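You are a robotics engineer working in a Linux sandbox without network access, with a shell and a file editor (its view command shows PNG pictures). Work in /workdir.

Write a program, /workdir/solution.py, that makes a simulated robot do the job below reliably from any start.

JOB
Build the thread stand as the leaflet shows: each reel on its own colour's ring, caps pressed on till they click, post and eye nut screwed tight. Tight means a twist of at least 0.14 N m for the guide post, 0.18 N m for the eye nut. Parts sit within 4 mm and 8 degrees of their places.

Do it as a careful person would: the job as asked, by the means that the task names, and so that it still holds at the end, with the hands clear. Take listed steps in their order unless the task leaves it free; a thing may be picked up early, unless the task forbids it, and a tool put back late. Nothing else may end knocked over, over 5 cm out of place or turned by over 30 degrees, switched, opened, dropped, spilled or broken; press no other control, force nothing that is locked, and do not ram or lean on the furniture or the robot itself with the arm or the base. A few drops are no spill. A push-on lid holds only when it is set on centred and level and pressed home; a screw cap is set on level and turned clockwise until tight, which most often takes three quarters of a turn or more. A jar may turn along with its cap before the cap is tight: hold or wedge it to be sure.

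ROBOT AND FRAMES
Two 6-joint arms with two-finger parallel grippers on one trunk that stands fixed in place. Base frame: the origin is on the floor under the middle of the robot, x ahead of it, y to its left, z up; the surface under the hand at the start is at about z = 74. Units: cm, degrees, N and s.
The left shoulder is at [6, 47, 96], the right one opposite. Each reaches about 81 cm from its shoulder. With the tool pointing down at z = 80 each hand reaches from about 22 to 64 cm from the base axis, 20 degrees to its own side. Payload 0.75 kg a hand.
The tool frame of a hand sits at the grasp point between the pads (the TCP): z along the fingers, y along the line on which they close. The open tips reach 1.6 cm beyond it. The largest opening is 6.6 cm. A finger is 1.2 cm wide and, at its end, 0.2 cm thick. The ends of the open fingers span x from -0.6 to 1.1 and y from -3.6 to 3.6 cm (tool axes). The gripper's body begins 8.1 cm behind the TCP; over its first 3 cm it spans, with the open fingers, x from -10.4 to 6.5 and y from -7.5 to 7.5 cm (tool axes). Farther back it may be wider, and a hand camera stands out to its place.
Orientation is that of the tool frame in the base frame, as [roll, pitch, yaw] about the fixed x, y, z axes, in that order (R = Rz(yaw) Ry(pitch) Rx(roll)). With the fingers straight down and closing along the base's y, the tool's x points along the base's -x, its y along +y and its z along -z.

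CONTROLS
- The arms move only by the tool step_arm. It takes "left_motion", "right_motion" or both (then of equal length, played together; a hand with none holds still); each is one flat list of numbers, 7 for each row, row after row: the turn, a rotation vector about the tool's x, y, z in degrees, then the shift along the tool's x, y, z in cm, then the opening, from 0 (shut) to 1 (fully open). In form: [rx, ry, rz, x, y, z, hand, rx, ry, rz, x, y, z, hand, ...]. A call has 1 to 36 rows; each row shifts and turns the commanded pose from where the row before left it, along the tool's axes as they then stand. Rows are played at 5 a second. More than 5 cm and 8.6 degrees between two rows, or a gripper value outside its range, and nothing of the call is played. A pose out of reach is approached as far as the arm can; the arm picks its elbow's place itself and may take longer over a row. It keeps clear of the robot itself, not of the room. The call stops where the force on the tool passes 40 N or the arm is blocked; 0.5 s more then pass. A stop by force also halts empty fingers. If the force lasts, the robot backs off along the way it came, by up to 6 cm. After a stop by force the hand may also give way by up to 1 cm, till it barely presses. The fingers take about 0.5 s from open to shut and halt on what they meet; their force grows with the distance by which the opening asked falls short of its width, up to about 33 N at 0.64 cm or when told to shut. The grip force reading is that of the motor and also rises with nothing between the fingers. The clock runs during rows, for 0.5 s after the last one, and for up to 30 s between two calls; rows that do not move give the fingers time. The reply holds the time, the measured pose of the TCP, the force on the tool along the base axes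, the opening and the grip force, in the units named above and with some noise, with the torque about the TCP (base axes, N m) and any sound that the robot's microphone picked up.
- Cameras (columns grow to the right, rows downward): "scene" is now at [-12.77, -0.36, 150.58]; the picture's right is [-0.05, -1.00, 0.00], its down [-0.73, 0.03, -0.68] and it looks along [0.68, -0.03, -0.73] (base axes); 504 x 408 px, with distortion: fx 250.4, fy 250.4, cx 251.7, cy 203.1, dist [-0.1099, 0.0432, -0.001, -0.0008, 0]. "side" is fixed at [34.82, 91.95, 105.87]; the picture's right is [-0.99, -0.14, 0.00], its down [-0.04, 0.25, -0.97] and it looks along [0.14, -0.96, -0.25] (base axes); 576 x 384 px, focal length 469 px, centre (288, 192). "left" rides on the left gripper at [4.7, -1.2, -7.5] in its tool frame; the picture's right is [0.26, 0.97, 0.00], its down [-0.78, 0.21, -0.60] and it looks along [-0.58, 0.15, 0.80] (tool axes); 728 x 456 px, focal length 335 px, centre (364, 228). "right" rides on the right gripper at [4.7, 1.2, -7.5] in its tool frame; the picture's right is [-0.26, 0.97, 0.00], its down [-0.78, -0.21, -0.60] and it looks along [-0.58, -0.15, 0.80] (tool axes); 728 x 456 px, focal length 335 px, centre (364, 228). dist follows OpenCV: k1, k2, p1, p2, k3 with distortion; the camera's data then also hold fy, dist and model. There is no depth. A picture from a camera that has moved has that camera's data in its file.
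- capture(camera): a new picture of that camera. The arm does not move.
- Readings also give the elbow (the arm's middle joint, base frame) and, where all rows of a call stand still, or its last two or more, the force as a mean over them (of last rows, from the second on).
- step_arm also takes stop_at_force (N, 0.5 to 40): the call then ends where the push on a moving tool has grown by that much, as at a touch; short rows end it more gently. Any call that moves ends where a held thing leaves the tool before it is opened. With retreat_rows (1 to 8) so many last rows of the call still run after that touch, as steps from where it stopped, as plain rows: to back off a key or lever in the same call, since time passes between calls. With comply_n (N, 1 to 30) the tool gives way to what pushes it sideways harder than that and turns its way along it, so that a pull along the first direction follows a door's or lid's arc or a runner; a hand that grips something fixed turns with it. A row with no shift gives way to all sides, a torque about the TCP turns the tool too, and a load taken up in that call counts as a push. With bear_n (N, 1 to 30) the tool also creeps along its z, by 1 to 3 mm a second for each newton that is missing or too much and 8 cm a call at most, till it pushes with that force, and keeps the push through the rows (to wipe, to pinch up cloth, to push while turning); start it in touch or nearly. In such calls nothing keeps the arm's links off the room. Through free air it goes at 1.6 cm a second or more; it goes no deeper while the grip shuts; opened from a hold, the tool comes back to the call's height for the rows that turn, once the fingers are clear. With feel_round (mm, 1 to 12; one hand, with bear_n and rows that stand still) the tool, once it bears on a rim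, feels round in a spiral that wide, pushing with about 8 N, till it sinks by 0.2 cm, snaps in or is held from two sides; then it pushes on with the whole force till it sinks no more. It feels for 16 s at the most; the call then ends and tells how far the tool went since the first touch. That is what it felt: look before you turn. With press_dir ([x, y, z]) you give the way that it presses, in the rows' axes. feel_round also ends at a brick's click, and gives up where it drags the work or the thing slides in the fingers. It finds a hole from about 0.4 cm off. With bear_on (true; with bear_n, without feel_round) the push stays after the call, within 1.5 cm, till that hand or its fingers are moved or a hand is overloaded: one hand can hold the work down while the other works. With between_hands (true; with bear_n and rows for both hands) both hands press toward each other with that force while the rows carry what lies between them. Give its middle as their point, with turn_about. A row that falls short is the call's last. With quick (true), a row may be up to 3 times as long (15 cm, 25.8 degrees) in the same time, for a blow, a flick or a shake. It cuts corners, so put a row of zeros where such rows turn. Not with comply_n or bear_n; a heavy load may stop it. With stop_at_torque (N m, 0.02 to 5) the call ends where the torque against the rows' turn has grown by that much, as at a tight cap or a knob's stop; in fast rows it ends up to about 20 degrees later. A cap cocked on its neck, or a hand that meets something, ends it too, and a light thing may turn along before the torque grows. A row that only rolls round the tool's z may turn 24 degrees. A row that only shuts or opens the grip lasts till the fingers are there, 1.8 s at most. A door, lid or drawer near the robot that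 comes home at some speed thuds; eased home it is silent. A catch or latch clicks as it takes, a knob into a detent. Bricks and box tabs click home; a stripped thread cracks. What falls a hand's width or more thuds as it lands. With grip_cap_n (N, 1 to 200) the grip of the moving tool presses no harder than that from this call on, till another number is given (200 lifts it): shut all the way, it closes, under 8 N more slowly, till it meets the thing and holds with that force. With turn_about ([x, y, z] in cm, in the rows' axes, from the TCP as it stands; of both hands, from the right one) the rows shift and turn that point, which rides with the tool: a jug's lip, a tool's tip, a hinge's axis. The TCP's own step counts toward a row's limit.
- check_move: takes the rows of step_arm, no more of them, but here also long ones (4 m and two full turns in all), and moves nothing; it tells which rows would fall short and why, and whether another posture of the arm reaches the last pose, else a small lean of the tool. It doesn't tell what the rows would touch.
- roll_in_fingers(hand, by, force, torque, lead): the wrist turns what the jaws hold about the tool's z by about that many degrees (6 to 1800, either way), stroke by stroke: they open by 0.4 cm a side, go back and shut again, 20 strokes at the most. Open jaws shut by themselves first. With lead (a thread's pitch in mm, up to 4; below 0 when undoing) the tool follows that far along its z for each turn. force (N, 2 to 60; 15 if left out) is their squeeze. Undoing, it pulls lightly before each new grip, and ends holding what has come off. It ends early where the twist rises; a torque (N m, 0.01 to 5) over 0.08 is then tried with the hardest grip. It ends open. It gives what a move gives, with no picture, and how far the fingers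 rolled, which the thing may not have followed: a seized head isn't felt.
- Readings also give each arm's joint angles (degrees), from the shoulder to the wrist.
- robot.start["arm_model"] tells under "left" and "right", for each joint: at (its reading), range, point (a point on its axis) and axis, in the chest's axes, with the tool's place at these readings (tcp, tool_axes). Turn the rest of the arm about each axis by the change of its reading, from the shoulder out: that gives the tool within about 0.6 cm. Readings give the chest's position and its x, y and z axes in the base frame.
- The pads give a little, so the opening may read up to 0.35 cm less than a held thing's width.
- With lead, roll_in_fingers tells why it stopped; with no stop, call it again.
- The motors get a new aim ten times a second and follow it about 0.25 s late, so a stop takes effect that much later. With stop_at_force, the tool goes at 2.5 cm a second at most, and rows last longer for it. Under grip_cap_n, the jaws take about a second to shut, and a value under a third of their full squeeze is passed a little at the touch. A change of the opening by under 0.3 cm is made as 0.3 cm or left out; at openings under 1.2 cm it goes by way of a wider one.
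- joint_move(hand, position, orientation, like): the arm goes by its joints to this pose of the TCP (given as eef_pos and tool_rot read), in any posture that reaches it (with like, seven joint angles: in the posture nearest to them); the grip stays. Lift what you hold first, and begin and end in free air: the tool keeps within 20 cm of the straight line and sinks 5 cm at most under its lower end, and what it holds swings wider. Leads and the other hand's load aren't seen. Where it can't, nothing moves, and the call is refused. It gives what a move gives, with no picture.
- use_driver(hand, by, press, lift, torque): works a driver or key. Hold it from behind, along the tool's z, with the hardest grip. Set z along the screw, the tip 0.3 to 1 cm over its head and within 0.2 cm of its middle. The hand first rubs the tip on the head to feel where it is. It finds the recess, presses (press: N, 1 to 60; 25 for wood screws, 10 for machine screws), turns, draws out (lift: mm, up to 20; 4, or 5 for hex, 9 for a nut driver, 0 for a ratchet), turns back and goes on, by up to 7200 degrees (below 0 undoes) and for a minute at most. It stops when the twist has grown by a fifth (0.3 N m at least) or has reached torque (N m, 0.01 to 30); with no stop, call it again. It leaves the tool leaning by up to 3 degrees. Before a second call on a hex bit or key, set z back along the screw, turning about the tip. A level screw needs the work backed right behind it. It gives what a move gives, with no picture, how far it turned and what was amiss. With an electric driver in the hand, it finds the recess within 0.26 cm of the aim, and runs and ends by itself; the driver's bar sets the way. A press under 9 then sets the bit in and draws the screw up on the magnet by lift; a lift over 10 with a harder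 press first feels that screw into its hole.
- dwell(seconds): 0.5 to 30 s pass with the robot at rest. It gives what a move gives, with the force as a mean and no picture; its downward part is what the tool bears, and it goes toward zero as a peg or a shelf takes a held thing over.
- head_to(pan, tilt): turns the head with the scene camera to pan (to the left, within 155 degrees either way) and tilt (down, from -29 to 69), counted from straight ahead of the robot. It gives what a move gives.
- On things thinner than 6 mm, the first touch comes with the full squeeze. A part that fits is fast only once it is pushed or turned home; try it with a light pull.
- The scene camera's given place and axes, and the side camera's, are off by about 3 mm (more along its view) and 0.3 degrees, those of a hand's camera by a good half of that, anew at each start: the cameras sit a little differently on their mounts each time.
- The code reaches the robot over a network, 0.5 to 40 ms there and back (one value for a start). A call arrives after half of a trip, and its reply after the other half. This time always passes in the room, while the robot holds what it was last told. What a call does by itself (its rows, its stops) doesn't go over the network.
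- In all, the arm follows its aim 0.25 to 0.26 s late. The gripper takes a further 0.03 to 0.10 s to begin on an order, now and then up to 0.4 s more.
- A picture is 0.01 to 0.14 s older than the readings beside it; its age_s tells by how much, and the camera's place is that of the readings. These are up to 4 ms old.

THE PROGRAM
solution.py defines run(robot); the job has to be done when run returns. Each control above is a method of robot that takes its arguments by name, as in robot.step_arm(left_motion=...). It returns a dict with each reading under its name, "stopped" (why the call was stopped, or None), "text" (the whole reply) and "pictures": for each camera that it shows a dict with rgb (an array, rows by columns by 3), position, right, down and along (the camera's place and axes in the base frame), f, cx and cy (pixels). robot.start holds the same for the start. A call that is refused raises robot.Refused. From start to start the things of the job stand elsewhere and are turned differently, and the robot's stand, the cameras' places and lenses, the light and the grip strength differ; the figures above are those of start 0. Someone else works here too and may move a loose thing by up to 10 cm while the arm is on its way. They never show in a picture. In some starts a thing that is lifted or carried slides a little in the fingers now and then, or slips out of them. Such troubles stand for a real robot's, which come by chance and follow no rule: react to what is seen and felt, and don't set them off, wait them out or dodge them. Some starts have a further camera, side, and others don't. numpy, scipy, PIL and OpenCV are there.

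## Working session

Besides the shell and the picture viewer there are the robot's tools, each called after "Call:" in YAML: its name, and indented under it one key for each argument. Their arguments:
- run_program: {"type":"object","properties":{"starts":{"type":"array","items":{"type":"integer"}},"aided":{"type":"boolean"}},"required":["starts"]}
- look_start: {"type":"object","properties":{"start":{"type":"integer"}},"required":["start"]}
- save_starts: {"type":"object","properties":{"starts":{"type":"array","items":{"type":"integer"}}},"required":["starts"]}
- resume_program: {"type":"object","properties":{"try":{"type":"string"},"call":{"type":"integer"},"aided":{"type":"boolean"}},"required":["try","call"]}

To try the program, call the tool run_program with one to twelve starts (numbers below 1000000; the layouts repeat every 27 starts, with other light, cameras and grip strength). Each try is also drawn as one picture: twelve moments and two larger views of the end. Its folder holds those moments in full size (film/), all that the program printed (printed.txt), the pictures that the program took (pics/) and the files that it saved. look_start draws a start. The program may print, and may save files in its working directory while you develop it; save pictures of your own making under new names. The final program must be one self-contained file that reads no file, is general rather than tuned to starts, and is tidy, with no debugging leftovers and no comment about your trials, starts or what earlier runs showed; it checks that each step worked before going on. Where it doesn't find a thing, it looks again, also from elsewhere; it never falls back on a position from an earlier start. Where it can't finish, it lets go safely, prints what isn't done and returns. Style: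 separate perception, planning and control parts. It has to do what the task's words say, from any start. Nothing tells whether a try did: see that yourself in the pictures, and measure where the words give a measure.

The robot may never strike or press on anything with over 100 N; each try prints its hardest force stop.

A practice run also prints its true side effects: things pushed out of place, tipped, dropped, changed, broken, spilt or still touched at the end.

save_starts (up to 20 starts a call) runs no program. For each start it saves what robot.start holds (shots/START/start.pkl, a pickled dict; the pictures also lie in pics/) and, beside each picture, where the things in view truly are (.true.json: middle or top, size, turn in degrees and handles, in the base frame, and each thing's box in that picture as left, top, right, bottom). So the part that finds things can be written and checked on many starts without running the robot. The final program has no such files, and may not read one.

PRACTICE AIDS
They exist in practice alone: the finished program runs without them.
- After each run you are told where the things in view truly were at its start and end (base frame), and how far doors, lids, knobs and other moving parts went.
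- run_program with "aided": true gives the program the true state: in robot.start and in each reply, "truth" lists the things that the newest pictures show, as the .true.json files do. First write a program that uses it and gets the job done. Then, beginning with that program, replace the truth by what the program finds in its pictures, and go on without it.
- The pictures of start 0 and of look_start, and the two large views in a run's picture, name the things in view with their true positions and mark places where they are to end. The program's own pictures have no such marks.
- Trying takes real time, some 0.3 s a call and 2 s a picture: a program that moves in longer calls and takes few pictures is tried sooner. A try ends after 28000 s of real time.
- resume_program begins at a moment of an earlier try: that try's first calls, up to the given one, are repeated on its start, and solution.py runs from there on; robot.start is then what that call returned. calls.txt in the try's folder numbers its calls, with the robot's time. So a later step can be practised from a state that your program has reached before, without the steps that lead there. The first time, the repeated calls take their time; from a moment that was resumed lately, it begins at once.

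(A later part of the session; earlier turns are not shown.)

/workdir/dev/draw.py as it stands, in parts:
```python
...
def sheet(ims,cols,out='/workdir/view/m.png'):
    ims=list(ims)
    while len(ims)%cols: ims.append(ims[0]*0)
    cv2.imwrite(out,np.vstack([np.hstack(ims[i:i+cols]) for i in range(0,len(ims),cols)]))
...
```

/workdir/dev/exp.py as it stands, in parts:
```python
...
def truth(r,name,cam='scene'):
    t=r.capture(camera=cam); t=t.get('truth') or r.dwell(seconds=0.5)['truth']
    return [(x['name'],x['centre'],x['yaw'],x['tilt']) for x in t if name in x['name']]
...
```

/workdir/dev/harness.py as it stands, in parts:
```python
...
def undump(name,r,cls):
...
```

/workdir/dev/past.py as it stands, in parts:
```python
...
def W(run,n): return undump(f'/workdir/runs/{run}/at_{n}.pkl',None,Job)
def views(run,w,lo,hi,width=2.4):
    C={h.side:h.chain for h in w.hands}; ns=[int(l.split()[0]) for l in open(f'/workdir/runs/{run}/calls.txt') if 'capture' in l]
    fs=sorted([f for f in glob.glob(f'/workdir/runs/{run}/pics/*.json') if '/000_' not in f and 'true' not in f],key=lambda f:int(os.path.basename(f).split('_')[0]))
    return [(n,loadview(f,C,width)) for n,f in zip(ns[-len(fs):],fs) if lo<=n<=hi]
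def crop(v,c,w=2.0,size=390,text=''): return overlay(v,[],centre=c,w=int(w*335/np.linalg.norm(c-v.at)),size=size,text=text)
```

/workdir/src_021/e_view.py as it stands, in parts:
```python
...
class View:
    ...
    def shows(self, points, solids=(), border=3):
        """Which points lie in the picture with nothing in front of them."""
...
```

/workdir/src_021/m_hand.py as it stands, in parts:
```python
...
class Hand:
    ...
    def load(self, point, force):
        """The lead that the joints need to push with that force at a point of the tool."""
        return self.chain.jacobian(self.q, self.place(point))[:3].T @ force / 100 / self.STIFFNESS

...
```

```bash
cd /workdir; awk '/enter eye nut/{f=1} f' runs/021_start286/log.txt | cut -c1-200 | head -42; cat > dev/a22.py <<'E'
import pickle,sys,re
s=sys.argv[1]; a,b=int(sys.argv[2]),int(sys.argv[3]); names=sys.argv[4:]
T=pickle.load(open(f'/workdir/runs/{s}/truth.pkl','rb')); last={}
for n,t,tr in T:
    if a<=n<=b:
        for i,x in enumerate(tr):
            if isinstance(x,dict) and 'centre' in x and any(k in x['name'] for k in names):
                v=(tuple(x['centre']),x.get('tilt'),x.get('yaw'))
                if v not in last.setdefault(x['name'],[]): last[x['name']].append(v); print(n,int(t),x['name'],*v)
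E
python dev/a22.py 021_start286 840 1001 nut | awk 'NR%3==1' | head -50
```

```text
#821 t1366 enter eye nut lean 0
      in hand #824 t1375 moved [0.02 0.01 0.18] 1.1 deg
    #828 t1381 hover r -0.50 t 0.23 z 0.59 | peck r -0.46 t 0.21 z -0.01 | end r -0.46 t 0.21 z -0.01 False sunk 0.00
    #840 t1396 hover r -0.03 t 0.08 z 0.49 | peck r -0.13 t -0.14 z -0.19 | end r -0.13 t -0.14 z -0.19 True sunk 0.19
      thread True j6 -84 -> 115 pull 0.04
    seen eye nut 0.58/181 [-0.04 0.02 0.80] 6.2
#847 t1410 screw eye nut lift 0.80
    seen eye nut 0.73/177 [0.05 -0.09 0.56] 0.3
      trim failed #860 t1437
 *0.08    #863 t1440 stroke [37.57 -1.65 93.48] idle 0.08 0.12 0.11 0.08 0.12 0.16 0.12 0.12 -> False j6 150 w 2.41
      trim failed #882 t1472
    #883 t1473 stroke [37.66 -1.75 93.78] idle 0.12 0.11 0.09 0.09 0.13 0.09 0.14 0.11 -> False j6 150 w 2.41
      trim failed #902 t1505
    #903 t1506 stroke [37.77 -1.78 94.07] idle 0.11 0.11 0.10 0.12 0.11 0.14 0.13 0.12 -> False j6 150 w 2.39
    #918 t1532 stroke [37.78 -1.54 94.08] idle 0.11 0.08 0.11 0.12 0.09 0.07 0.08 0.13 -> False j6 150 w 2.39
    #931 t1555 stroke [37.63 -1.64 93.96] idle 0.11   #933 step_arm stopped in row 3 (right hand): the held thing left the tool; the commanded pose is now the measured one ['stopped in row 3 (right ha
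!!! Setback: the right hand stopped: stopped in row 3 (right hand): the held thing left the tool; the commanded pose is now the measured one.
#936 t1563 recover [('left', 4.05, None), ('right', 4.02, None)]
#939 t1566 screw eye nut lift 0.48
    seen eye nut 0.73/177 [0.06 -0.08 0.22] 0.4
 *0.08    #954 t1593 stroke [37.96 -1.20 93.69] idle 0.08 0.12 0.13 0.11 0.08 0.12 0.14 0.13 -> False j6 150 w 2.39
    #967 t1615 stroke [37.86 -1.49 93.98] idle 0.12!!! Setback: the fingers missed the nut.
#972 t1624 recover [('left', 4.05, None), ('right', 3.95, None)]
#975 t1627 screw eye nut lift 0.40
!!! Setback: the right hand doesn't reach there.
#975 t1627 recover [('left', 4.05, None), ('right', 3.95, None)]
#978 t1630 screw eye nut lift 0.40
!!! Setback: the right hand doesn't reach there.
#978 t1630 recover [('left', 4.05, None), ('right', 3.95, None)]
#981 t1634 screw eye nut lift 0.40
!!! Setback: the right hand doesn't reach there.
#981 t1634 recover [('left', 4.05, None), ('right', 3.95, None)]
#984 t1637 screw eye nut lift 0.40
!!! Setback: the right hand doesn't reach there.
#984 t1637 recover [('left', 4.05, None), ('right', 3.95, None)]
#987 t1640 screw eye nut lift 0.40
!!! Setback: the right hand doesn't reach there.
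#987 t1640 recover [('left', 4.05, None), ('right', 3.95, None)]
#990 t1643 screw eye nut lift 0.40
!!! Setback: the right hand doesn't reach there.
#990 t1643 recover [('left', 4.05, None), ('right', 3.95, None)]
#993 t1647 screw eye nut lift 0.40
840 1396 eye nut (37.7, -1.5, 95.6) 1 -144.0
864 1442 eye nut (37.8, -1.6, 94.8) 0 16.0
867 1446 eye nut (37.8, -1.6, 94.8) 0 -117.0
870 1450 eye nut (37.8, -1.6, 94.8) 0 109.0
886 1478 eye nut (37.8, -1.6, 94.7) 0 -15.0
889 1482 eye nut (37.9, -1.5, 94.7) 0 -147.0
892 1487 eye nut (37.9, -1.5, 94.7) 0 132.0
907 1513 eye nut (37.9, -1.5, 94.6) 0 0.0
910 1517 eye nut (37.9, -1.5, 94.6) 0 -132.0
921 1537 eye nut (37.9, -1.5, 94.6) 0 104.0
924 1541 eye nut (37.9, -1.5, 94.5) 0 -28.0
932 1557 eye nut (37.9, -1.5, 94.5) 0 -110.0
955 1595 eye nut (37.9, -1.4, 94.5) 0 -134.0
958 1599 eye nut (38.1, -0.9, 94.5) 0 94.0
961 1603 eye nut (38.1, -0.9, 94.4) 0 -38.0
968 1618 eye nut (38.0, -1.2, 94.4) 0 -80.0
```

```bash
cd /workdir; grep -h -A4 " haul " runs/021_start286/log.txt | cut -c1-200; for s in 271 280 291 299 303 305 319 321; do grep -h -A2 " haul " runs/021_start$s/log.txt | grep "haul\|base"| cut -c1-150 | tr '\n' ' '; echo; done; echo; awk '/enter cap on the silver/{f=1} f' runs/021_start303/log.txt | cut -c1-260 | head -60
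```

```text
#84 t258 haul [33.20 13.72 78.30] ['[33.20 -3.00 78.30]', '[36.00 -3.00 78.30]']
      TRUTH #98 thread stand base [33.6, 5.1, 77.2] 0
      TRUTH #99 thread stand base [33.6, 3.9, 77.2] 0
      TRUTH #100 thread stand base [33.6, 2.7, 77.2] 0
      TRUTH #101 thread stand base [33.7, 1.4, 77.2] 0
#76 t225 haul [48.23 -6.18 78.30] ['[38.00 -7.00 78.30]']       TRUTH #94 thread stand base [39.9, -6.6, 77.2] 0       TRUTH #95 thread stand base [38.7, -6.8, 77.2] 0 
#124 t428 haul [53.57 1.98 78.30] ['[41.00 1.98 78.30]', '[41.00 -7.00 78.30]']       TRUTH #143 thread stand base [44.8, 2.4, 77.2] 0       TRUTH #144 thread stand base [43.5, 2.2, 77.2] 0 
#75 t240 haul [47.45 -7.14 78.30] ['[36.00 -7.14 78.30]', '[36.00 -3.00 78.30]']       TRUTH #94 thread stand base [39.8, -6.7, 77.2] 0 
#74 t262 haul [49.45 1.63 78.30] ['[39.00 1.63 78.30]', '[39.00 -5.00 78.30]']       TRUTH #92 thread stand base [40.9, 1.2, 77.2] 0       TRUTH #93 thread stand base [39.6, 1.2, 77.2] 0 
#138 t440 haul [52.94 -2.45 78.30] ['[42.00 -2.45 78.30]', '[42.00 -8.00 78.30]']       TRUTH #158 thread stand base [45.2, -2.2, 77.2] 0 
#229 t1088 haul [47.11 2.88 78.30] ['[36.00 2.88 78.30]', '[36.00 -3.00 78.30]']       TRUTH #249 thread stand base [38.8, 2.4, 77.2] 0       TRUTH #250 thread stand base [37.6, 2.5, 77.2] 0 
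#108 t297 haul [47.57 2.40 78.30] ['[36.00 2.40 78.30]', '[36.00 -2.00 78.30]']       TRUTH #126 thread stand base [38.9, 2.3, 77.2] 0       TRUTH #127 thread stand base [37.7, 2.3, 77.2] 0 
#196 t1137 haul [48.40 -4.39 78.30] ['[48.40 -5.00 78.30]', '[37.00 -5.00 78.30]']       TRUTH #214 thread stand base [40.3, -4.7, 77.2] 0       TRUTH #215 thread stand base [39.1, -4.8, 77.2] 0 

#669 t1206 enter cap on the silver reel lean 48
    #678 t1221 hover r -0.02 t -0.02 z 0.31 | peck r -0.16 t -0.02 z -0.17 | bear r -0.41 t -0.01 z -1.27 Fz 23 | bear r -0.35 t -0.00 z -1.28 Fz 2      in hand #692 t1234 moved [-0.44 0.06 -0.54] 15.8 deg
 | end r -0.23 t 0.04 z -0.53 True 
   #694 step_arm None ['heard: thud']
      TRUTH #694 reel cap [5.5, -27.4, 4.3] 104
      TRUTH #695 reel cap [-8.1, -56.5, 0.6] 0
    seen cap on the silver reel 0.24/84 [-0.05 -0.02 0.15] 0.5
    seen cap on the silver reel 0.22/143 [0.15 -0.20 0.03] 0.4
!!! Setback: the cap on the silver reel isn't seen in its place.
#700 t1244 recover [('left', 3.95, None), ('right', 3.99, None)]
#707 t1262 study [37.89 -11.73 79.30] 2 + [] - [] missing ['cap']
#714 t1287 study [56.11 -11.78 76.10] 2 + [] - [] missing ['cap']
#721 t1314 study [55.28 -2.59 76.10] 2 + [] - [] missing ['cap']
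#725 t1331 study [53.00 -6.36 76.10] 2 + [] - [] missing ['cap']
#729 t1344 study [51.21 -17.53 76.10] 2 + [] - [] missing ['cap']
#733 t1357 study [61.45 -20.28 76.10] 2 + [] - [] missing ['cap']
#737 t1369 study [42.24 -7.94 79.30] 2 + [] - [] missing ['cap']
#743 t1397 study [60.41 16.86 76.10] 2 + [] - [] missing ['cap']
#748 t1417 study [41.50 -15.00 76.10] 2 + [] - [] missing ['cap']
#752 t1431 study [29.00 -15.00 76.10] 2 + [] - [] missing ['cap']
#756 t1444 study [41.50 0.00 76.10] 2 + [] - [] missing ['cap']
#760 t1454 study [29.00 0.00 76.10] 2 + [] - [] missing ['cap']
#766 t1478 study [54.00 -15.00 76.10] 2 + [] - [] missing ['cap']
#772 t1497 study [66.50 -15.00 76.10] 2 + [] - [] missing ['cap']
#774 t1509 study [66.50 0.00 76.10] 1 + [('cap', [69.3, 0.2, 75.1], 39)] - [] missing []
#778 t1531 study [69.32 0.21 75.11] 1 + [] - [] missing []
!!! Setback: no hand can get at the cap.
#778 t1531 recover [('left', 3.95, None), ('right', 3.99, None)]
      follow_up cap 0.64/24 [0.23 0.01 -0.14]
#783 t1543 study [69.55 0.31 74.91] 1 + [] - [] missing []
!!! Setback: no hand can get at the cap.
#783 t1543 recover [('left', 3.95, None), ('right', 3.99, None)]
      follow_up cap 0.58/24 [0.25 0.05 -0.17]
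#788 t1555 study [69.55 0.31 74.91] 1 + [] - [] missing []
!!! Setback: no hand can get at the cap.
#788 t1555 recover [('left', 3.95, None), ('right', 3.99, None)]
      follow_up cap 0.58/24 [0.20 -0.28 -0.08]
#793 t1566 study [69.55 0.31 74.91] 1 + [] - [] missing []
!!! Setback: no hand can get at the cap.
#793 t1566 recover [('left', 3.95, None), ('right', 3.99, None)]
      follow_up cap 0.62/24 [0.27 0.21 -0.18]
#798 t1579 study [69.55 0.31 74.91] 1 + [] - [] missing []
!!! Setback: no hand can get at the cap.
#798 t1579 recover [('left', 3.95, None), ('right', 3.99, None)]
      follow_up cap 0.61/25 [0.20 -0.14 -0.11]
#803 t1590 study [69.55 0.31 74.91] 1 + [] - [] missing []
!!! Setback: no hand can get at the cap.
#803 t1590 recover [('left', 3.95, None), ('right', 3.99, None)]
      follow_up cap 0.59/25 [0.28 0.00 -0.16]
#809 t1602 study [69.55 0.31 74.91] 1 + [] - [] missing []
!!! Setback: no hand can get at the cap.
#809 t1602 recover [('left', 3.95, None), ('right', 3.99, None)]
      follow_up cap 0.64/24 [0.24 0.11 -0.15]
#816 t1616 study [69.55 0.31 74.91] 1 + [] - [] missing []
!!! Setback: no hand can get at the cap.
#816 t1616 recover [('left', 3.95, None), ('right', 3.99, None)]
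      follow_up cap 0.60/25 [0.15 -0.32 -0.08]
#821 t1628 study [69.55 0.31 74.91] 1 + [] - [] missing []
!!! Setback: no hand can get at the cap.
#821 t1628 recover [('left', 3.95, None), ('right', 3.99, None)]
```

```bash
cd /workdir; grep -n -B12 "Setback: the cap on the silver" runs/021_start303/log.txt | cut -c1-220 | head -5;  grep -n "take cap\|held \[" runs/021_start303/log.txt | tail -12 | cut -c1-200; python dev/a22.py 021_start303 660 720 cap | head -40
```

```text
111-    seen cap on the teal reel 0.84/88 [-0.07 0.05 -0.07] 1.0
112-#658 t1185 take cap left [65.60 29.11 75.06] [0.59 0.02 0.81] lean 20 pitch 48 hold [0.72 0.00 1.43]
113-      in hand #669 t1206 moved [-0.14 0.00 -0.16] 6.4 deg
114-    held [0.64 0.00 1.24] 48 w 2.42
115-#669 t1206 enter cap on the silver reel lean 48
71:    held [0.21 -0.09 -0.30] -174 w 2.66
76:    held [-0.62 -0.03 2.01] 131 w 2.69
83:    held [-0.82 -0.08 0.43] 59 w 2.69
88:    held [1.03 -0.03 2.24] -149 w 2.69
92:#543 t1013 take cap right [59.49 -33.13 75.56] [0.00 -0.00 1.00] lean 5 pitch 6 hold [0.37 0.00 1.27]
93:    held [0.28 -0.07 1.20] 6 w 2.45
99:#593 t1089 take cap right [36.74 -38.03 75.07] [-0.06 -0.50 0.86] lean 36 pitch -6 hold [0.32 0.00 1.43]
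101:    held [0.25 -0.08 1.26] -9 w 2.38
106:#624 t1136 take cap left [53.49 37.32 74.47] [-0.00 0.00 1.00] lean 12 pitch 12 hold [0.42 0.00 1.43]
107:    held [0.34 -0.01 1.38] 12 w 2.38
112:#658 t1185 take cap left [65.60 29.11 75.06] [0.59 0.02 0.81] lean 20 pitch 48 hold [0.72 0.00 1.43]
114:    held [0.64 0.00 1.24] 48 w 2.42
660 1195 reel cap (65.2, 29.1, 75.1) 34 59.0
660 1195 reel cap (37.5, -3.9, 84.9) 0 45.0
660 1195 reel cap (46.1, -12.2, 84.9) 0 25.0
660 1195 reel cap (45.9, -3.8, 84.9) 0 20.0
667 1204 reel cap (65.1, 29.1, 75.3) 38 58.0
668 1206 reel cap (65.2, 29.2, 78.5) 38 58.0
670 1212 reel cap (36.8, -11.2, 89.0) 1 17.0
671 1213 reel cap (36.6, -11.1, 87.8) 1 17.0
673 1215 reel cap (37.8, -12.4, 86.8) 1 18.0
675 1216 reel cap (37.7, -12.3, 86.5) 0 17.0
676 1218 reel cap (37.6, -12.1, 86.1) 0 17.0
677 1219 reel cap (37.6, -12.3, 86.4) 1 17.0
678 1221 reel cap (37.5, -12.1, 86.2) 0 17.0
679 1222 reel cap (37.4, -12.0, 85.7) 0 18.0
680 1223 reel cap (37.4, -12.0, 85.7) 0 17.0
683 1226 reel cap (37.3, -11.8, 85.7) 6 18.0
684 1227 reel cap (37.4, -12.0, 85.7) 6 18.0
685 1228 reel cap (37.4, -11.8, 85.6) 9 19.0
686 1229 reel cap (37.2, -11.8, 85.5) 17 19.0
687 1230 reel cap (37.2, -11.7, 85.2) 50 25.0
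688 1231 reel cap (37.3, -11.7, 85.1) 53 26.0
689 1232 reel cap (37.4, -11.7, 85.2) 53 27.0
690 1233 reel cap (37.3, -11.8, 85.1) 53 26.0
691 1234 reel cap (37.3, -11.8, 85.1) 53 27.0
693 1235 reel cap (37.3, -11.7, 85.1) 53 27.0
694 1236 reel cap (5.5, -27.4, 4.3) 104 -100.0
695 1238 reel cap (-8.1, -56.5, 0.6) 0 -89.0
```

```bash
cd /workdir; awk '/ haul /{f=1} /take spindle/{f=0} f' runs/021_start286/log.txt | grep -v "TRUTH.*stand base" | cut -c1-200; python dev/a22.py 021_start286 100 135 base post| tail -22;  for s in 305 321; do echo == $s; awk '/ haul /{exit} 1' runs/021_start$s/log.txt | cut -c1-210; done
```

```text
#84 t258 haul [33.20 13.72 78.30] ['[33.20 -3.00 78.30]', '[36.00 -3.00 78.30]']
#127 t317 relocated [37.38 -2.21 78.30] 3.5
!!! Setback: the thing that is being drawn is stuck.
#127 t317 recover [('left', 2.44, None), ('right', 6.59, None)]
100 281 thread stand base (33.6, 2.7, 77.2) 0 -88.0
100 281 guide post (51.5, -21.5, 82.7) 0 -90.0
101 282 thread stand base (33.7, 1.4, 77.2) 0 -88.0
102 283 thread stand base (33.7, 0.2, 77.2) 0 -88.0
103 284 thread stand base (33.7, -0.9, 77.2) 0 -88.0
104 285 thread stand base (33.7, -2.1, 77.2) 0 -88.0
105 286 thread stand base (33.9, -2.5, 77.2) 0 -88.0
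106 287 thread stand base (34.3, -2.9, 77.2) 0 -88.0
107 288 thread stand base (34.8, -3.1, 77.2) 0 -88.0
108 289 thread stand base (35.4, -3.2, 77.2) 0 -88.0
109 290 thread stand base (35.9, -3.3, 77.2) 0 -88.0
113 294 thread stand base (36.0, -3.3, 77.2) 0 -88.0
115 296 thread stand base (37.2, -2.6, 77.2) 0 -87.0
116 297 thread stand base (37.9, -2.2, 77.2) 0 -86.0
118 299 thread stand base (37.9, -2.0, 77.2) 0 -86.0
119 299 thread stand base (37.8, -2.0, 77.2) 0 -86.0
120 301 thread stand base (37.8, -1.9, 77.2) 0 -86.0
== 305
#54 t125 study [45.15 -29.42 76.10] 2 + [('cap', [45.3, -29.6, 75.6], 0), ('disc', [56.4, -14.6, 75.6], 0), ('teal', [32.5, -21.2, 76.4], 89)] - [] missing ['blue', 'green', 'silver', 'cap', 'nut']
#58 t156 study [53.34 -33.49 76.10] 2 + [] - [] missing ['blue', 'green', 'silver', 'cap', 'nut']
#62 t184 study [35.73 -9.78 76.10] 2 + [('cap', [35.7, -9.8, 75.6], 0)] - [] missing ['blue', 'green', 'silver', 'cap', 'nut']
#66 t208 study [32.61 5.53 76.10] 2 + [('green', [31.9, 5.5, 76.4], 89), ('cap', [45.6, 16.2, 75.6], 0)] - [] missing ['blue', 'silver', 'cap', 'nut']
#72 t239 study [47.07 22.18 76.10] 2 + [('silver', [47.2, 22.3, 76.4], 90)] - [] missing ['blue', 'cap', 'nut']
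#76 t264 study [55.92 21.09 76.10] 2 + [] - [] missing ['blue', 'cap', 'nut']
#81 t289 study [55.86 14.14 76.10] 2 + [] - [] missing ['blue', 'cap', 'nut']
#85 t318 study [32.46 31.04 76.10] 2 + [('blue', [37.5, 44.3, 75.3], 90), ('cap', [32.3, 31.2, 75.8], 0)] - [] missing ['nut']
#89 t352 study [22.79 -1.84 76.10] 2 + [] - [] missing ['nut']
#94 t384 study [23.12 -31.20 76.10] 2 + [] - [] missing ['nut']
#98 t419 study [22.98 -38.18 76.10] 2 + [] - [] missing ['nut']
#102 t454 study [23.16 -44.71 76.10] 2 + [] - [] missing ['nut']
#106 t484 study [23.21 -47.67 76.10] 2 + [] - [] missing ['nut']
#110 t526 study [41.50 0.00 76.10] 2 + [] - [] missing ['nut']
#114 t539 study [54.00 0.00 76.10] 2 + [] - [] missing ['nut']
#116 t543 study [54.00 15.00 76.10] 1 + [] - [] missing ['nut']
#122 t567 study [54.00 30.00 76.10] 2 + [] - [] missing ['nut']
#127 t596 study [66.50 30.00 76.10] 2 + [] - [] missing ['nut']
#131 t623 study [41.50 15.00 76.10] 2 + [] - [] missing ['nut']
#135 t651 study [54.00 -15.00 76.10] 2 + [] - [] missing ['nut']
#140 t676 study [29.00 -15.00 76.10] 2 + [] - [] missing ['nut']
#146 t720 study [29.00 -30.00 76.10] 2 + [] - [] missing ['nut']
#150 t752 study [29.00 -45.00 76.10] 2 + [] - [] missing ['nut']
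#154 t790 study [29.00 0.00 76.10] 2 + [] - [] missing ['nut']
#158 t829 study [29.00 15.00 76.10] 2 + [] - [] missing ['nut']
#164 t855 study [29.00 30.00 76.10] 2 + [] - [] missing ['nut']
#168 t890 study [41.50 30.00 76.10] 2 + [] - [] missing ['nut']
#172 t914 study [29.00 45.00 76.10] 2 + [] - [] missing ['nut']
#179 t958 study [41.50 -15.00 76.10] 2 + [] - [] missing ['nut']
#186 t988 study [41.50 -30.00 76.10] 2 + [('nut', [54.6, -34.7, 74.9], 121)] - [] missing []
#186 t988 surveyed
#186 t988 take cap right [35.56 -9.86 75.64] [0.00 0.00 1.00] lean 0 pitch 0 hold [0.35 0.00 1.27]
      in hand #197 t1034 moved [-0.01 0.00 -0.01] 5.6 deg
    held [0.26 0.00 1.24] -5 w 2.36
#197 t1034 set_down [42.80 -20.61 75.65] [0.00 0.00 1.00] lean 5
      TRUTH #198 reel cap [43.1, -20.8, 78.3] 6
    left [('cap', [42.8, -20.8, 75.6], 0)]
#205 t1045 take green right [31.92 5.44 76.48] [-1.00 -0.01 0.00] lean 47 pitch -42 hold [1.22 0.00 -0.22]
    held [1.25 -0.05 -0.42] -42 w 2.67
#218 t1068 set_down [51.82 -23.54 78.00] [0.00 0.00 1.00] lean 42
      TRUTH #219 green silk reel [46.5, -15.4, 92.8] 28
      TRUTH #220 green silk reel [51.9, -23.3, 80.7] 1
    left [('green', [51.4, -23.4, 78.0], 0)]
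== 321
#53 t134 study [42.51 -44.53 76.10] 2 + [('cap', [43.7, -45.9, 74.6], 0)] - [] missing ['silver', 'blue', 'teal', 'green', 'cap', 'disc', 'nut']
#57 t170 study [50.08 -37.94 76.10] 2 + [('disc', [56.9, -25.4, 75.4], 0)] - [] missing ['silver', 'blue', 'teal', 'green', 'cap', 'nut']
#61 t191 study [40.95 -26.22 76.10] 2 + [('teal', [40.3, -26.0, 76.3], 89), ('green', [43.2, -18.7, 76.4], 90)] - [] missing ['silver', 'blue', 'cap', 'nut']
#65 t217 study [32.27 -18.56 76.10] 2 + [('silver', [32.0, -19.0, 76.4], 89), ('cap', [29.1, -26.8, 75.2], 39)] - [] missing ['blue', 'cap', 'nut']
#69 t239 study [31.23 7.36 76.10] 2 + [('cap', [30.7, 7.2, 75.6], 0)] - [] missing ['blue', 'cap', 'nut']
      follow_up spindle 0.55/14 [0.10 -0.08 -0.07]
#74 t277 study [45.05 25.40 76.10] 2 + [('blue', [49.7, 31.3, 75.2], 89), ('cap', [44.4, 25.4, 75.6], 0)] - [] missing ['nut']
#78 t313 study [23.14 22.45 76.10] 2 + [] - [] missing ['nut']
#82 t348 study [23.72 29.70 76.10] 2 + [] - [] missing ['nut']
#86 t384 study [23.06 1.15 76.10] 2 + [] - [] missing ['nut']
#90 t420 study [23.11 -5.30 76.10] 2 + [] - [] missing ['nut']
#94 t460 study [25.41 56.07 76.10] 2 + [] - [] missing ['nut']
#98 t502 study [54.00 0.00 76.10] 2 + [] - [] missing ['nut']
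#102 t510 study [41.50 0.00 76.10] 2 + [] - [] missing ['nut']
#107 t520 study [54.00 -15.00 76.10] 2 + [] - [] missing ['nut']
#114 t553 study [54.00 15.00 76.10] 2 + [] - [] missing ['nut']
#118 t587 study [41.50 -15.00 76.10] 2 + [] - [] missing ['nut']
#123 t613 study [54.00 -30.00 76.10] 2 + [] - [] missing ['nut']
#130 t647 study [66.50 15.00 76.10] 2 + [] - [] missing ['nut']
#134 t664 study [54.00 30.00 76.10] 2 + [] - [] missing ['nut']
#138 t694 study [29.00 30.00 76.10] 2 + [] - [] missing ['nut']
#142 t730 study [29.00 15.00 76.10] 2 + [] - [] missing ['nut']
#146 t765 study [29.00 0.00 76.10] 2 + [] - [] missing ['nut']
#150 t801 study [29.00 -15.00 76.10] 2 + [] - [] missing ['nut']
#156 t843 study [29.00 -30.00 76.10] 2 + [] - [] missing ['nut']
#160 t878 study [29.00 -45.00 76.10] 2 + [] - [] missing ['nut']
#165 t916 study [29.00 45.00 76.10] 2 + [] - [] missing ['nut']
#169 t953 study [41.50 15.00 76.10] 2 + [] - [] missing ['nut']
#173 t983 study [41.50 30.00 76.10] 2 + [] - [] missing ['nut']
#177 t1018 study [41.50 45.00 76.10] 2 + [] - [] missing ['nut']
#179 t1050 study [54.00 45.00 76.10] 1 + [] - [] missing ['nut']
#184 t1066 study [66.50 45.00 76.10] 2 + [] - [] missing ['nut']
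#190 t1093 study [66.50 30.00 76.10] 2 + [] - [] missing ['nut']
#196 t1137 study [41.50 -30.00 76.10] 2 + [('nut', [50.2, -38.9, 76.0], 118)] - [] missing []
#196 t1137 surveyed
```

```bash
cd /workdir; for f in runs/02[01]_start*/log.txt; do awk '/take cap/{t=$0} /held \[/{h=$(NF-2)} /enter cap/{f=1; l=$NF} /seen cap|Setback/{f=0} f&&/hover/{print "pitch",h,"lean",l,$0} f&&/heard/{print "   ",$0}' $f; done | sed 's/step_arm None//; s/heard: //; s/#[0-9]* t[0-9]* hover//' | awk '/^pitch/{printf "\n%s",$0; next} {printf " %s",$0}' | sed 's/  */ /g; s/#[0-9]* .*snap.*\]/SNAP/' | cut -c1-130 | sort -k2,2n
```

```text
pitch -52 lean 52 r 0.13 t 0.03 z 0.51 | peck r -0.03 t 0.17 z -0.51 SNAP
pitch -43 lean 43 r -0.02 t -0.07 z 0.32 | peck r -0.29 t 0.03 z -0.68 #643 ["left hand out of reach, approached as far as the arm
pitch -38 lean 38 r 0.03 t -0.08 z 0.31 | peck r -0.04 t -0.10 z -0.35 #657 ["left hand out of reach, approached as far as the arm
pitch -38 lean 38 r 0.06 t -0.04 z 0.23 | peck r -0.10 t -0.06 z -0.43 SNAP
pitch -37 lean 37 r 0.06 t 0.07 z 0.34 | peck r -0.02 t 0.01 z -0.38 SNAP
pitch -30 lean 30 r 0.03 t 0.04 z 0.37 | peck r -0.20 t 0.01 z -0.66 SNAP
pitch -25 lean 25 r 0.04 t 0.04 z 0.43 | peck r -0.21 t 0.02 z -0.56 SNAP
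pitch -25 lean 25 r 0.09 t -0.00 z 0.45 | peck r 0.00 t 0.02 z -0.48 SNAP
pitch -9 lean 9 r -0.02 t 0.01 z 0.33 | peck r -0.10 t -0.06 z -0.52 SNAP
pitch -5 lean 1 r 0.00 t 0.04 z 0.26 | peck r -0.19 t 0.02 z -0.43 SNAP
pitch -5 lean 5 r -0.01 t -0.04 z 0.38 | peck r -0.11 t -0.04 z -0.29 SNAP
pitch -5 lean 5 r -0.02 t 0.05 z 0.23 | peck r -0.02 t 0.06 z -0.17 SNAP
pitch -5 lean 5 r 0.02 t -0.02 z 0.35 | peck r -0.25 t -0.04 z -0.60 SNAP
pitch -5 lean 5 r 0.08 t -0.05 z 0.49 | peck r -0.12 t -0.14 z -0.61 SNAP
pitch -5 lean 5 r 0.09 t 0.01 z 0.26 | peck r -0.10 t 0.04 z -0.43 SNAP
pitch -5 lean 5 r 0.10 t -0.03 z 0.34 | peck r -0.03 t -0.06 z -0.61 SNAP
pitch -5 lean 5 r 0.10 t 0.01 z 0.45 | peck r -0.20 t -0.04 z -0.59 SNAP
pitch -5 lean 5 r 0.11 t 0.01 z 0.57 | peck r -0.22 t -0.02 z -0.61 SNAP
pitch -5 lean 5 r 0.13 t -0.07 z 0.42 | peck r 0.14 t -0.13 z -0.26 SNAP
pitch -5 lean 5 r 0.15 t 0.02 z 0.52 | peck r 0.08 t -0.07 z -0.40 SNAP
pitch -5 lean 6 r 0.10 t -0.02 z 0.55 | peck r -0.09 t -0.13 z -0.44 SNAP
pitch -4 lean 4 r 0.10 t 0.03 z 0.46 | peck r -0.11 t 0.01 z -0.67 SNAP
pitch -4 lean 5 r 0.05 t 0.01 z 0.20 | peck r 0.01 t 0.02 z -0.34 SNAP
pitch -4 lean 5 r 0.09 t -0.03 z 0.34 | peck r -0.14 t -0.02 z -0.55 SNAP

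pitch 0 lean 0 r 0.01 t -0.03 z 0.43 | peck r -0.11 t -0.03 z -0.47 SNAP
pitch 0 lean 0 r 0.04 t -0.01 z 0.34 | peck r 0.05 t 0.02 z -0.19 SNAP
pitch 0 lean 0 r 0.04 t 0.03 z 0.40 | peck r -0.06 t 0.30 z -0.57 SNAP
pitch 0 lean 0 r 0.05 t -0.02 z 0.44 | peck r -0.13 t -0.03 z -0.48 SNAP
pitch 0 lean 0 r 0.05 t 0.01 z 0.52 | peck r -0.40 t -0.05 z -0.69 SNAP
pitch 0 lean 0 r 0.05 t 0.03 z 0.41 | peck r -0.16 t -0.10 z -0.58 SNAP
pitch 0 lean 0 r 0.07 t 0.02 z 0.58 | peck r -0.07 t -0.01 z -0.22 SNAP
pitch 0 lean 0 r 0.07 t 0.05 z 0.32 | peck r -0.04 t -0.02 z -0.23 SNAP
pitch 0 lean 0 r 0.09 t 0.03 z 0.51 | peck r -0.10 t -0.06 z -0.62 SNAP
pitch 0 lean 0 r 0.11 t -0.01 z 0.36 | peck r 0.03 t -0.03 z -0.37 SNAP
pitch 0 lean 0 r 0.11 t 0.01 z 0.42 | peck r -0.08 t 0.03 z -0.55 SNAP
pitch 0 lean 0 r 0.14 t 0.01 z 0.59 | peck r -0.07 t 0.03 z -0.61 SNAP
pitch 0 lean 0 r 0.27 t 0.03 z 0.52 | peck r 0.15 t -0.07 z -0.51 SNAP
pitch 0 lean 1 r 0.06 t 0.06 z 0.31 | peck r -0.13 t 0.07 z -0.39 SNAP
pitch 0 lean 2 r -0.06 t -0.05 z 0.26 | peck r -0.19 t 0.01 z -0.28 SNAP
pitch 5 lean 5 r -0.00 t -0.06 z 0.22 | peck r -0.09 t -0.11 z -0.29 SNAP
pitch 5 lean 5 r 0.03 t 0.02 z 0.33 | peck r -0.04 t 0.00 z -0.28 SNAP
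pitch 5 lean 5 r 0.04 t 0.06 z 0.43 | peck r -0.20 t 0.00 z -0.61 SNAP
pitch 5 lean 5 r 0.11 t -0.00 z 0.58 | peck r -0.03 t -0.00 z -0.51 SNAP
pitch 5 lean 5 r 0.14 t -0.06 z 0.59 | peck r -0.01 t -0.09 z -0.49 SNAP
pitch 6 lean 6 r 0.04 t -0.03 z 0.38 | peck r -0.02 t -0.02 z -0.39 SNAP
pitch 6 lean 6 r 0.10 t 0.04 z 0.50 | peck r -0.12 t -0.07 z -0.57 SNAP
pitch 6 lean 6 r 0.18 t -0.04 z 0.56 | peck r 0.09 t -0.02 z -0.24 SNAP
pitch 10 lean 10 r 0.09 t 0.00 z 0.44 | peck r -0.13 t -0.11 z -0.65 SNAP
pitch 11 lean 11 r -0.00 t 0.01 z 0.40 | peck r -0.30 t -0.09 z -0.49 SNAP
pitch 11 lean 11 r -0.01 t -0.06 z 0.18 | peck r -0.01 t -0.06 z -0.06 | end r -0.01 t -0.06 z -0.06 False 
pitch 11 lean 11 r -0.01 t 0.04 z 0.38 | peck r -0.18 t 0.03 z -0.57 SNAP
pitch 11 lean 11 r 0.02 t 0.01 z 0.37 | peck r -0.08 t 0.04 z -0.53 SNAP
pitch 11 lean 11 r 0.05 t -0.07 z 0.46 | peck r -0.19 t -0.10 z -0.58 SNAP
pitch 11 lean 11 r 0.07 t 0.06 z 0.45 | peck r -0.05 t 0.04 z -0.32 SNAP
pitch 11 lean 11 r 0.09 t 0.05 z 0.48 | peck r 0.01 t -0.09 z -0.38 SNAP
pitch 11 lean 11 r 0.13 t -0.04 z 0.53 | peck r -0.09 t -0.04 z -0.51 SNAP
pitch 11 lean 11 r 0.14 t -0.02 z 0.47 | peck r -0.13 t 0.01 z -0.55 SNAP
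pitch 12 lean 12 r -0.00 t -0.04 z 0.36 | peck r -0.20 t -0.04 z -0.46 SNAP
pitch 12 lean 12 r 0.02 t -0.04 z 0.21 | peck r -0.09 t -0.02 z -0.43 SNAP
pitch 12 lean 12 r 0.05 t -0.01 z 0.49 | peck r -0.11 t -0.19 z -0.21 | bear r -0.11 t -0.28 z -1.09 Fz 29 | bear r -0.21 t -0.28 
pitch 15 lean 15 r 0.09 t 0.01 z 0.37 | peck r -0.23 t -0.02 z -0.72 SNAP
pitch 17 lean 17 r 0.02 t 0.04 z 0.43 | peck r -0.18 t 0.02 z -0.74 SNAP
pitch 17 lean 17 r 0.03 t 0.01 z 0.41 | peck r -0.02 t -0.05 z -0.24 SNAP
pitch 17 lean 17 r 0.09 t -0.00 z 0.39 | peck r -0.14 t -0.07 z -0.62 SNAP
pitch 29 lean 29 r 0.05 t -0.01 z 0.53 | peck r 0.00 t -0.18 z -0.14 SNAP
pitch 29 lean 29 r 0.10 t 0.03 z 0.55 | peck r 0.04 t -0.01 z -0.01 | end r 0.04 t -0.01 z -0.01 False 
pitch 29 lean 29 r 0.16 t -0.05 z 0.54 | peck r -0.01 t -0.07 z -0.65 SNAP
pitch 48 lean 48 r -0.02 t -0.02 z 0.31 | peck r -0.16 t -0.02 z -0.17 | bear r -0.41 t -0.01 z -1.27 Fz 23 | bear r -0.35 t -0.00
```

```bash
cd /workdir; cat dev/past.py dev/draw.py; for s in 271 319 321; do echo == $s; awk '/take disc/{f=1} /enter eye/{f=0} f' runs/021_start$s/log.txt | grep -v "hover\|seen\|enter" | cut -c1-200; python dev/a22.py 021_start$s 1 960 nut | head -8; done
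```

```text
exec(open('/workdir/dev/harness.py').read())
def W(run,n): return undump(f'/workdir/runs/{run}/at_{n}.pkl',None,Job)
def views(run,w,lo,hi,width=2.4):
    C={h.side:h.chain for h in w.hands}; ns=[int(l.split()[0]) for l in open(f'/workdir/runs/{run}/calls.txt') if 'capture' in l]
    fs=sorted([f for f in glob.glob(f'/workdir/runs/{run}/pics/*.json') if '/000_' not in f and 'true' not in f],key=lambda f:int(os.path.basename(f).split('_')[0]))
    return [(n,loadview(f,C,width)) for n,f in zip(ns[-len(fs):],fs) if lo<=n<=hi]
def crop(v,c,w=2.0,size=390,text=''): return overlay(v,[],centre=c,w=int(w*335/np.linalg.norm(c-v.at)),size=size,text=text)
def overlay(view,things,solids=(),w=None,size=400,centre=None,text='',flip=True):
    c=view.project(things[0].at if centre is None else centre)
    if w is None:
        t=things[0]; w=int((np.hypot(t.shape.radius,t.shape.length/2) if hasattr(t,'shape') else 9)*1.25*view.focal/np.linalg.norm(t.at-view.at))+4
    k=size/(2*w); M=np.array([[k,0,size/2-k*c[0]],[0,k,size/2-k*c[1]]])
    if flip: M=np.array([[-k,0,size/2+k*c[0]],[0,-k,size/2+k*c[1]]])
    im=cv2.warpAffine(view.rgb,M,(size,size),flags=cv2.INTER_CUBIC)[...,::-1].copy()
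    for t in things:
        p,_=t.lines(view.at,3*np.linalg.norm(t.at-view.at)/view.focal); p=p[view.shows(p,solids)]
        for u in view.project(p)@M[:,:2].T+M[:,2]: cv2.circle(im,tuple(np.round(u*16).astype(int)),14,(255,0,255),-1,cv2.LINE_AA,4)
    for i,l in enumerate(text.split('\n')): cv2.putText(im,l,(3,13+13*i),0,0.42,(0,255,255))
    return im
def sheet(ims,cols,out='/workdir/view/m.png'):
    ims=list(ims)
    while len(ims)%cols: ims.append(ims[0]*0)
    cv2.imwrite(out,np.vstack([np.hstack(ims[i:i+cols]) for i in range(0,len(ims),cols)]))
V=lambda *a: np.array(a,float)
== 271
#679 t1125 take disc right [57.56 -24.06 75.49] [0.00 -0.00 1.00] lean 0 pitch 0 hold [0.35 0.00 1.25]
      trim failed #689 t1141
    held [0.32 0.02 1.10] 1 w 3.5
#712 t1168 take nut right [46.96 -41.07 76.33] [0.94 -0.34 0.01] lean 29 pitch 59 hold [0.00 0.00 0.55]
      TRUTH #713 eye nut [52.6, -38.5, 76.4] 90
      follow_up nut 0.07/139 [0.04 -0.25 0.02]
!!! Setback: the nut wasn't where it had been.
#714 t1177 recover [('left', 3.99, None), ('right', 4.03, None)]
#721 t1188 study [46.96 -41.07 76.10] 2 + [('nut', [52.9, -38.4, 76.3], 90)] - [] missing []
#721 t1188 take nut right [52.93 -38.42 76.32] [-0.37 0.93 -0.01] lean 54 pitch -36 hold [0.70 0.00 0.61]
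    held [0.84 0.05 0.64] -34 w 2.38
#732 t1241 set_down [52.30 -38.86 76.65] [0.00 0.00 1.00] lean 34
    left [('nut', [52.3, -39.0, 76.7], 0)]
#741 t1257 take nut right [52.34 -39.03 76.66] [-0.00 0.00 1.00] lean 0 pitch 0 hold [0.35 0.00 0.30]
    held [0.37 0.04 0.39] 0 w 2.38
1 5 eye nut (46.7, -41.1, 76.4) 90 22.0
85 246 eye nut (46.8, -40.9, 76.4) 90 69.0
91 251 eye nut (46.7, -40.9, 76.4) 90 69.0
713 1177 eye nut (52.6, -38.5, 76.4) 90 -159.0
730 1239 eye nut (52.6, -38.5, 76.4) 90 -160.0
731 1241 eye nut (52.5, -38.5, 79.5) 90 -160.0
733 1246 eye nut (51.7, -39.2, 81.9) 52 -97.0
734 1250 eye nut (52.0, -38.8, 79.4) 1 -30.0
== 319
#888 t1395 take disc right [58.75 -24.70 75.50] [0.00 0.00 1.00] lean 5 pitch 6 hold [0.38 0.00 1.40]
    held [0.47 -0.08 1.26] 6 w 3.53
#920 t1439 take nut right [49.94 -30.70 76.40] [-0.14 -0.99 0.03] lean 46 pitch -42 hold [0.75 0.00 0.65]
      follow_up nut 0.13/182 [-0.01 0.21 -0.01]
!!! Setback: the nut wasn't where it had been.
#922 t1449 recover [('left', 3.99, None), ('right', 3.95, None)]
#930 t1465 study [49.94 -30.70 76.10] 2 + [('nut', [51.1, -24.8, 76.3], 90)] - [] missing []
#930 t1465 take nut right [51.05 -24.81 76.35] [-0.15 -0.99 -0.00] lean 48 pitch -42 hold [0.75 0.00 0.65]
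    held [0.59 -0.06 0.56] -42 w 2.43
#940 t1515 set_down [48.11 -26.06 76.65] [0.00 0.00 1.00] lean 42
    left [('nut', [48.0, -25.9, 76.6], 0)]
#950 t1533 take nut right [47.98 -25.94 76.62] [-0.00 0.00 1.00] lean 0 pitch 0 hold [0.35 0.00 0.30]
    held [0.35 -0.06 0.28] 0 w 2.39
1 5 eye nut (49.9, -30.6, 76.4) 90 -94.0
79 252 eye nut (50.1, -30.6, 76.4) 90 -7.0
625 1016 eye nut (50.9, -24.8, 76.4) 90 -10.0
938 1514 eye nut (50.8, -24.7, 76.4) 90 -10.0
939 1515 eye nut (50.7, -24.7, 79.9) 90 -8.0
941 1524 eye nut (48.6, -25.8, 79.5) 2 -47.0
942 1525 eye nut (47.6, -26.0, 78.9) 1 -47.0
944 1526 eye nut (48.2, -25.9, 77.4) 0 -47.0
== 321
#860 t2197 take disc right [56.85 -25.59 75.53] [0.00 -0.00 1.00] lean 0 pitch 0 hold [0.35 0.00 1.25]
      trim failed #870 t2214
    held [0.04 0.03 1.06] 0 w 3.52
#892 t2241 take nut right [50.18 -38.93 76.03] [-0.32 -0.82 -0.48] lean 6 pitch -114 hold [1.26 0.00 1.16]
      follow_up nut 0.20/136 [-0.04 0.27 -0.11]
!!! Setback: the nut wasn't where it had been.
#894 t2249 recover [('left', 4.0, None), ('right', 4.03, None)]
#901 t2259 study [50.18 -38.93 76.10] 2 + [] - [] missing ['nut']
#907 t2292 study [50.32 -38.06 76.10] 2 + [('nut', [50.0, -39.0, 76.3], 92)] - [] missing []
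#907 t2292 take nut right [50.01 -38.99 76.31] [-0.73 -0.68 -0.04] lean 38 pitch 54 hold [0.03 0.00 0.51]
      follow_up nut 0.40/156 [0.01 0.02 -0.08]
!!! Setback: the nut wasn't where it had been.
#909 t2313 recover [('left', 4.0, None), ('right', 4.03, None)]
#916 t2324 study [50.01 -38.99 76.10] 2 + [('nut', [50.0, -39.0, 76.3], 90)] - [] missing []
#916 t2324 take nut right [50.00 -38.98 76.26] [-0.74 -0.67 -0.01] lean 42 pitch 48 hold [0.05 0.00 0.48]
      follow_up nut 0.41/336 [-0.02 -0.03 0.05]
!!! Setback: the nut wasn't where it had been.
#920 t2345 recover [('left', 4.0, None), ('right', 4.03, None)]
#927 t2359 study [50.03 -38.97 76.10] 2 + [('nut', [50.0, -39.0, 76.2], 90)] - [] missing []
#927 t2359 take nut right [50.00 -38.99 76.24] [-0.74 -0.67 -0.00] lean 42 pitch 48 hold [0.05 0.00 0.48]
      follow_up nut 0.42/156 [0.03 0.00 0.01]
!!! Setback: the nut wasn't where it had been.
#929 t2378 recover [('left', 4.0, None), ('right', 4.03, None)]
#936 t2391 study [50.00 -38.99 76.10] 2 + [('nut', [50.0, -39.0, 76.2], 90)] - [] missing []
#936 t2391 take nut right [50.01 -38.99 76.18] [-0.74 -0.67 -0.01] lean 42 pitch 48 hold [0.05 0.00 0.48]
      follow_up nut 0.41/154 [0.01 0.02 0.08]
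!!! Setback: the nut wasn't where it had been.
#938 t2413 recover [('left', 4.0, None), ('right', 4.03, None)]
#945 t2425 study [50.01 -38.99 76.10] 2 + [('nut', [50.0, -39.0, 76.3], 89)] - [] missing []
#945 t2425 take nut right [49.97 -38.98 76.27] [-0.74 -0.67 0.01] lean 41 pitch 48 hold [0.05 0.00 0.48]
Traceback (most recent call last):
  File "<string>", line 137, in devrun
  File "/workdir/src/s_main.py", line 66, in run
    job.build()
    ~~~~~~~~~^^
  File "<string>", line 65, in h
  File "/workdir/src/s_main.py", line 51, in build
    self.persist(self.install, seat)
    ~~~~~~~~~~~~^^^^^^^^^^^^^^^^^^^^
  File "/workdir/src/s_main.py", line 36, in persist
    if stage(*arguments):
       ~~~~~^^^^^^^^^^^^
  File "<string>", line 65, in h
  File "/workdir/src/r_build.py", line 208, in install
    ready = self.carry(parts, seat)
  File "/workdir/src/q_work.py", line 109, in carry
    hand, relay = self.fetch(parts, seat, avoid)
                  ~~~~~~~~~~^^^^^^^^^^^^^^^^^^^^
  File "/workdir/src/q_work.py", line 97, in fetch
    self.take(self.hands[arm], part, hold, q, relay.room)
    ~~~~~~~~~^^^^^^^^^^^^^^^^^^^^^^^^^^^^^^^^^^^^^^^^^^^^
  File "<string>", line 65, in h
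  File "/workdir/src/q_work.py", line 32, in take
    self.reach_for(hand, part, hold, q, room)
    ~~~~~~~~~~~~~~^^^^^^^^^^^^^^^^^^^^^^^^^^^
  File "/workdir/src/q_work.py", line 15, in reach_for
    self.move(hand, hand.chain.solve(p + back, R))
    ~~~~~~~~~^^^^^^^^^^^^^^^^^^^^^^^^^^^^^^^^^^^^^
  File "/workdir/src/p_job.py", line 39, in move
    if not hand.travel(self.airspace(), q, margin):
           ~~~~~~~~~~~^^^^^^^^^^^^^^^^^^^^^^^^^^^^
  File "/workdir/src/m_hand.py", line 123, in travel
    self.follow(np.vstack(legs), free=False)
    ~~~~~~~~~~~^^^^^^^^^^^^^^^^^^^^^^^^^^^^^
  File "/workdir/src/m_hand.py", line 108, in follow
    self.play(aims, rest, **options)
    ~~~~~~~~~^^^^^^^^^^^^^^^^^^^^^^^
  File "/workdir/src/m_hand.py", line 89, in play
    reply = self.robot.step_arm(**{self.side + "_motion": motion}, **options)
  File "<string>", line 23, in f
SystemExit: wall limit

!!! rkdir/src/m_hand.py", line 108, in follow
    self.play(aims, rest, **options)
    ~~~~~~~~~^^^^^^^^^^^^^^^^^^^^^^^
  File "/workdir/src/m_hand.py", line 89, in play
    reply = self.robot.step_arm(**{self.side + "_motion": motion}, **options)
  File "<string>", line 23, in f
SystemExit: wall limit

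1 5 eye nut (49.7, -39.1, 76.4) 90 -125.0
203 1179 eye nut (49.7, -39.1, 76.4) 90 -51.0
204 1180 eye nut (49.9, -39.3, 76.4) 90 -48.0
783 2077 eye nut (49.9, -39.2, 76.4) 90 -48.0
```

```bash
cd /workdir; ls runs/021_start321/at_* | tail -3; ls runs/021_start305/at_* | head -2; cat > dev/a23.py <<'E'
exec(open('/workdir/dev/past.py').read())
ims=[]
for run,at,rng,c in (('021_start321',945,[(54,57),(120,123),(893,920)],V(50,-39,76.3)),('021_start305',None,[(50,58),(183,186)],V(54.6,-34.7,74.9))):
    w=W(run,at) if at else undump(f'/workdir/runs/{run}/surveyed.pkl',None,Job)
    for lo,hi in rng:
        for n,v in views(run,w,lo,hi,6.6):
            if isinstance(v,HandView) and v.shows(c[None])[0]: ims.append(crop(v,c,2.8,260,'%s #%d d%.0f'%(run[-3:],n,np.linalg.norm(v.at-c))))
sheet(ims,6)
E
python dev/a23.py
```

```text
runs/021_start321/at_927.pkl
runs/021_start321/at_936.pkl
runs/021_start321/at_945.pkl
runs/021_start305/at_265.pkl
runs/021_start305/at_308.pkl
```

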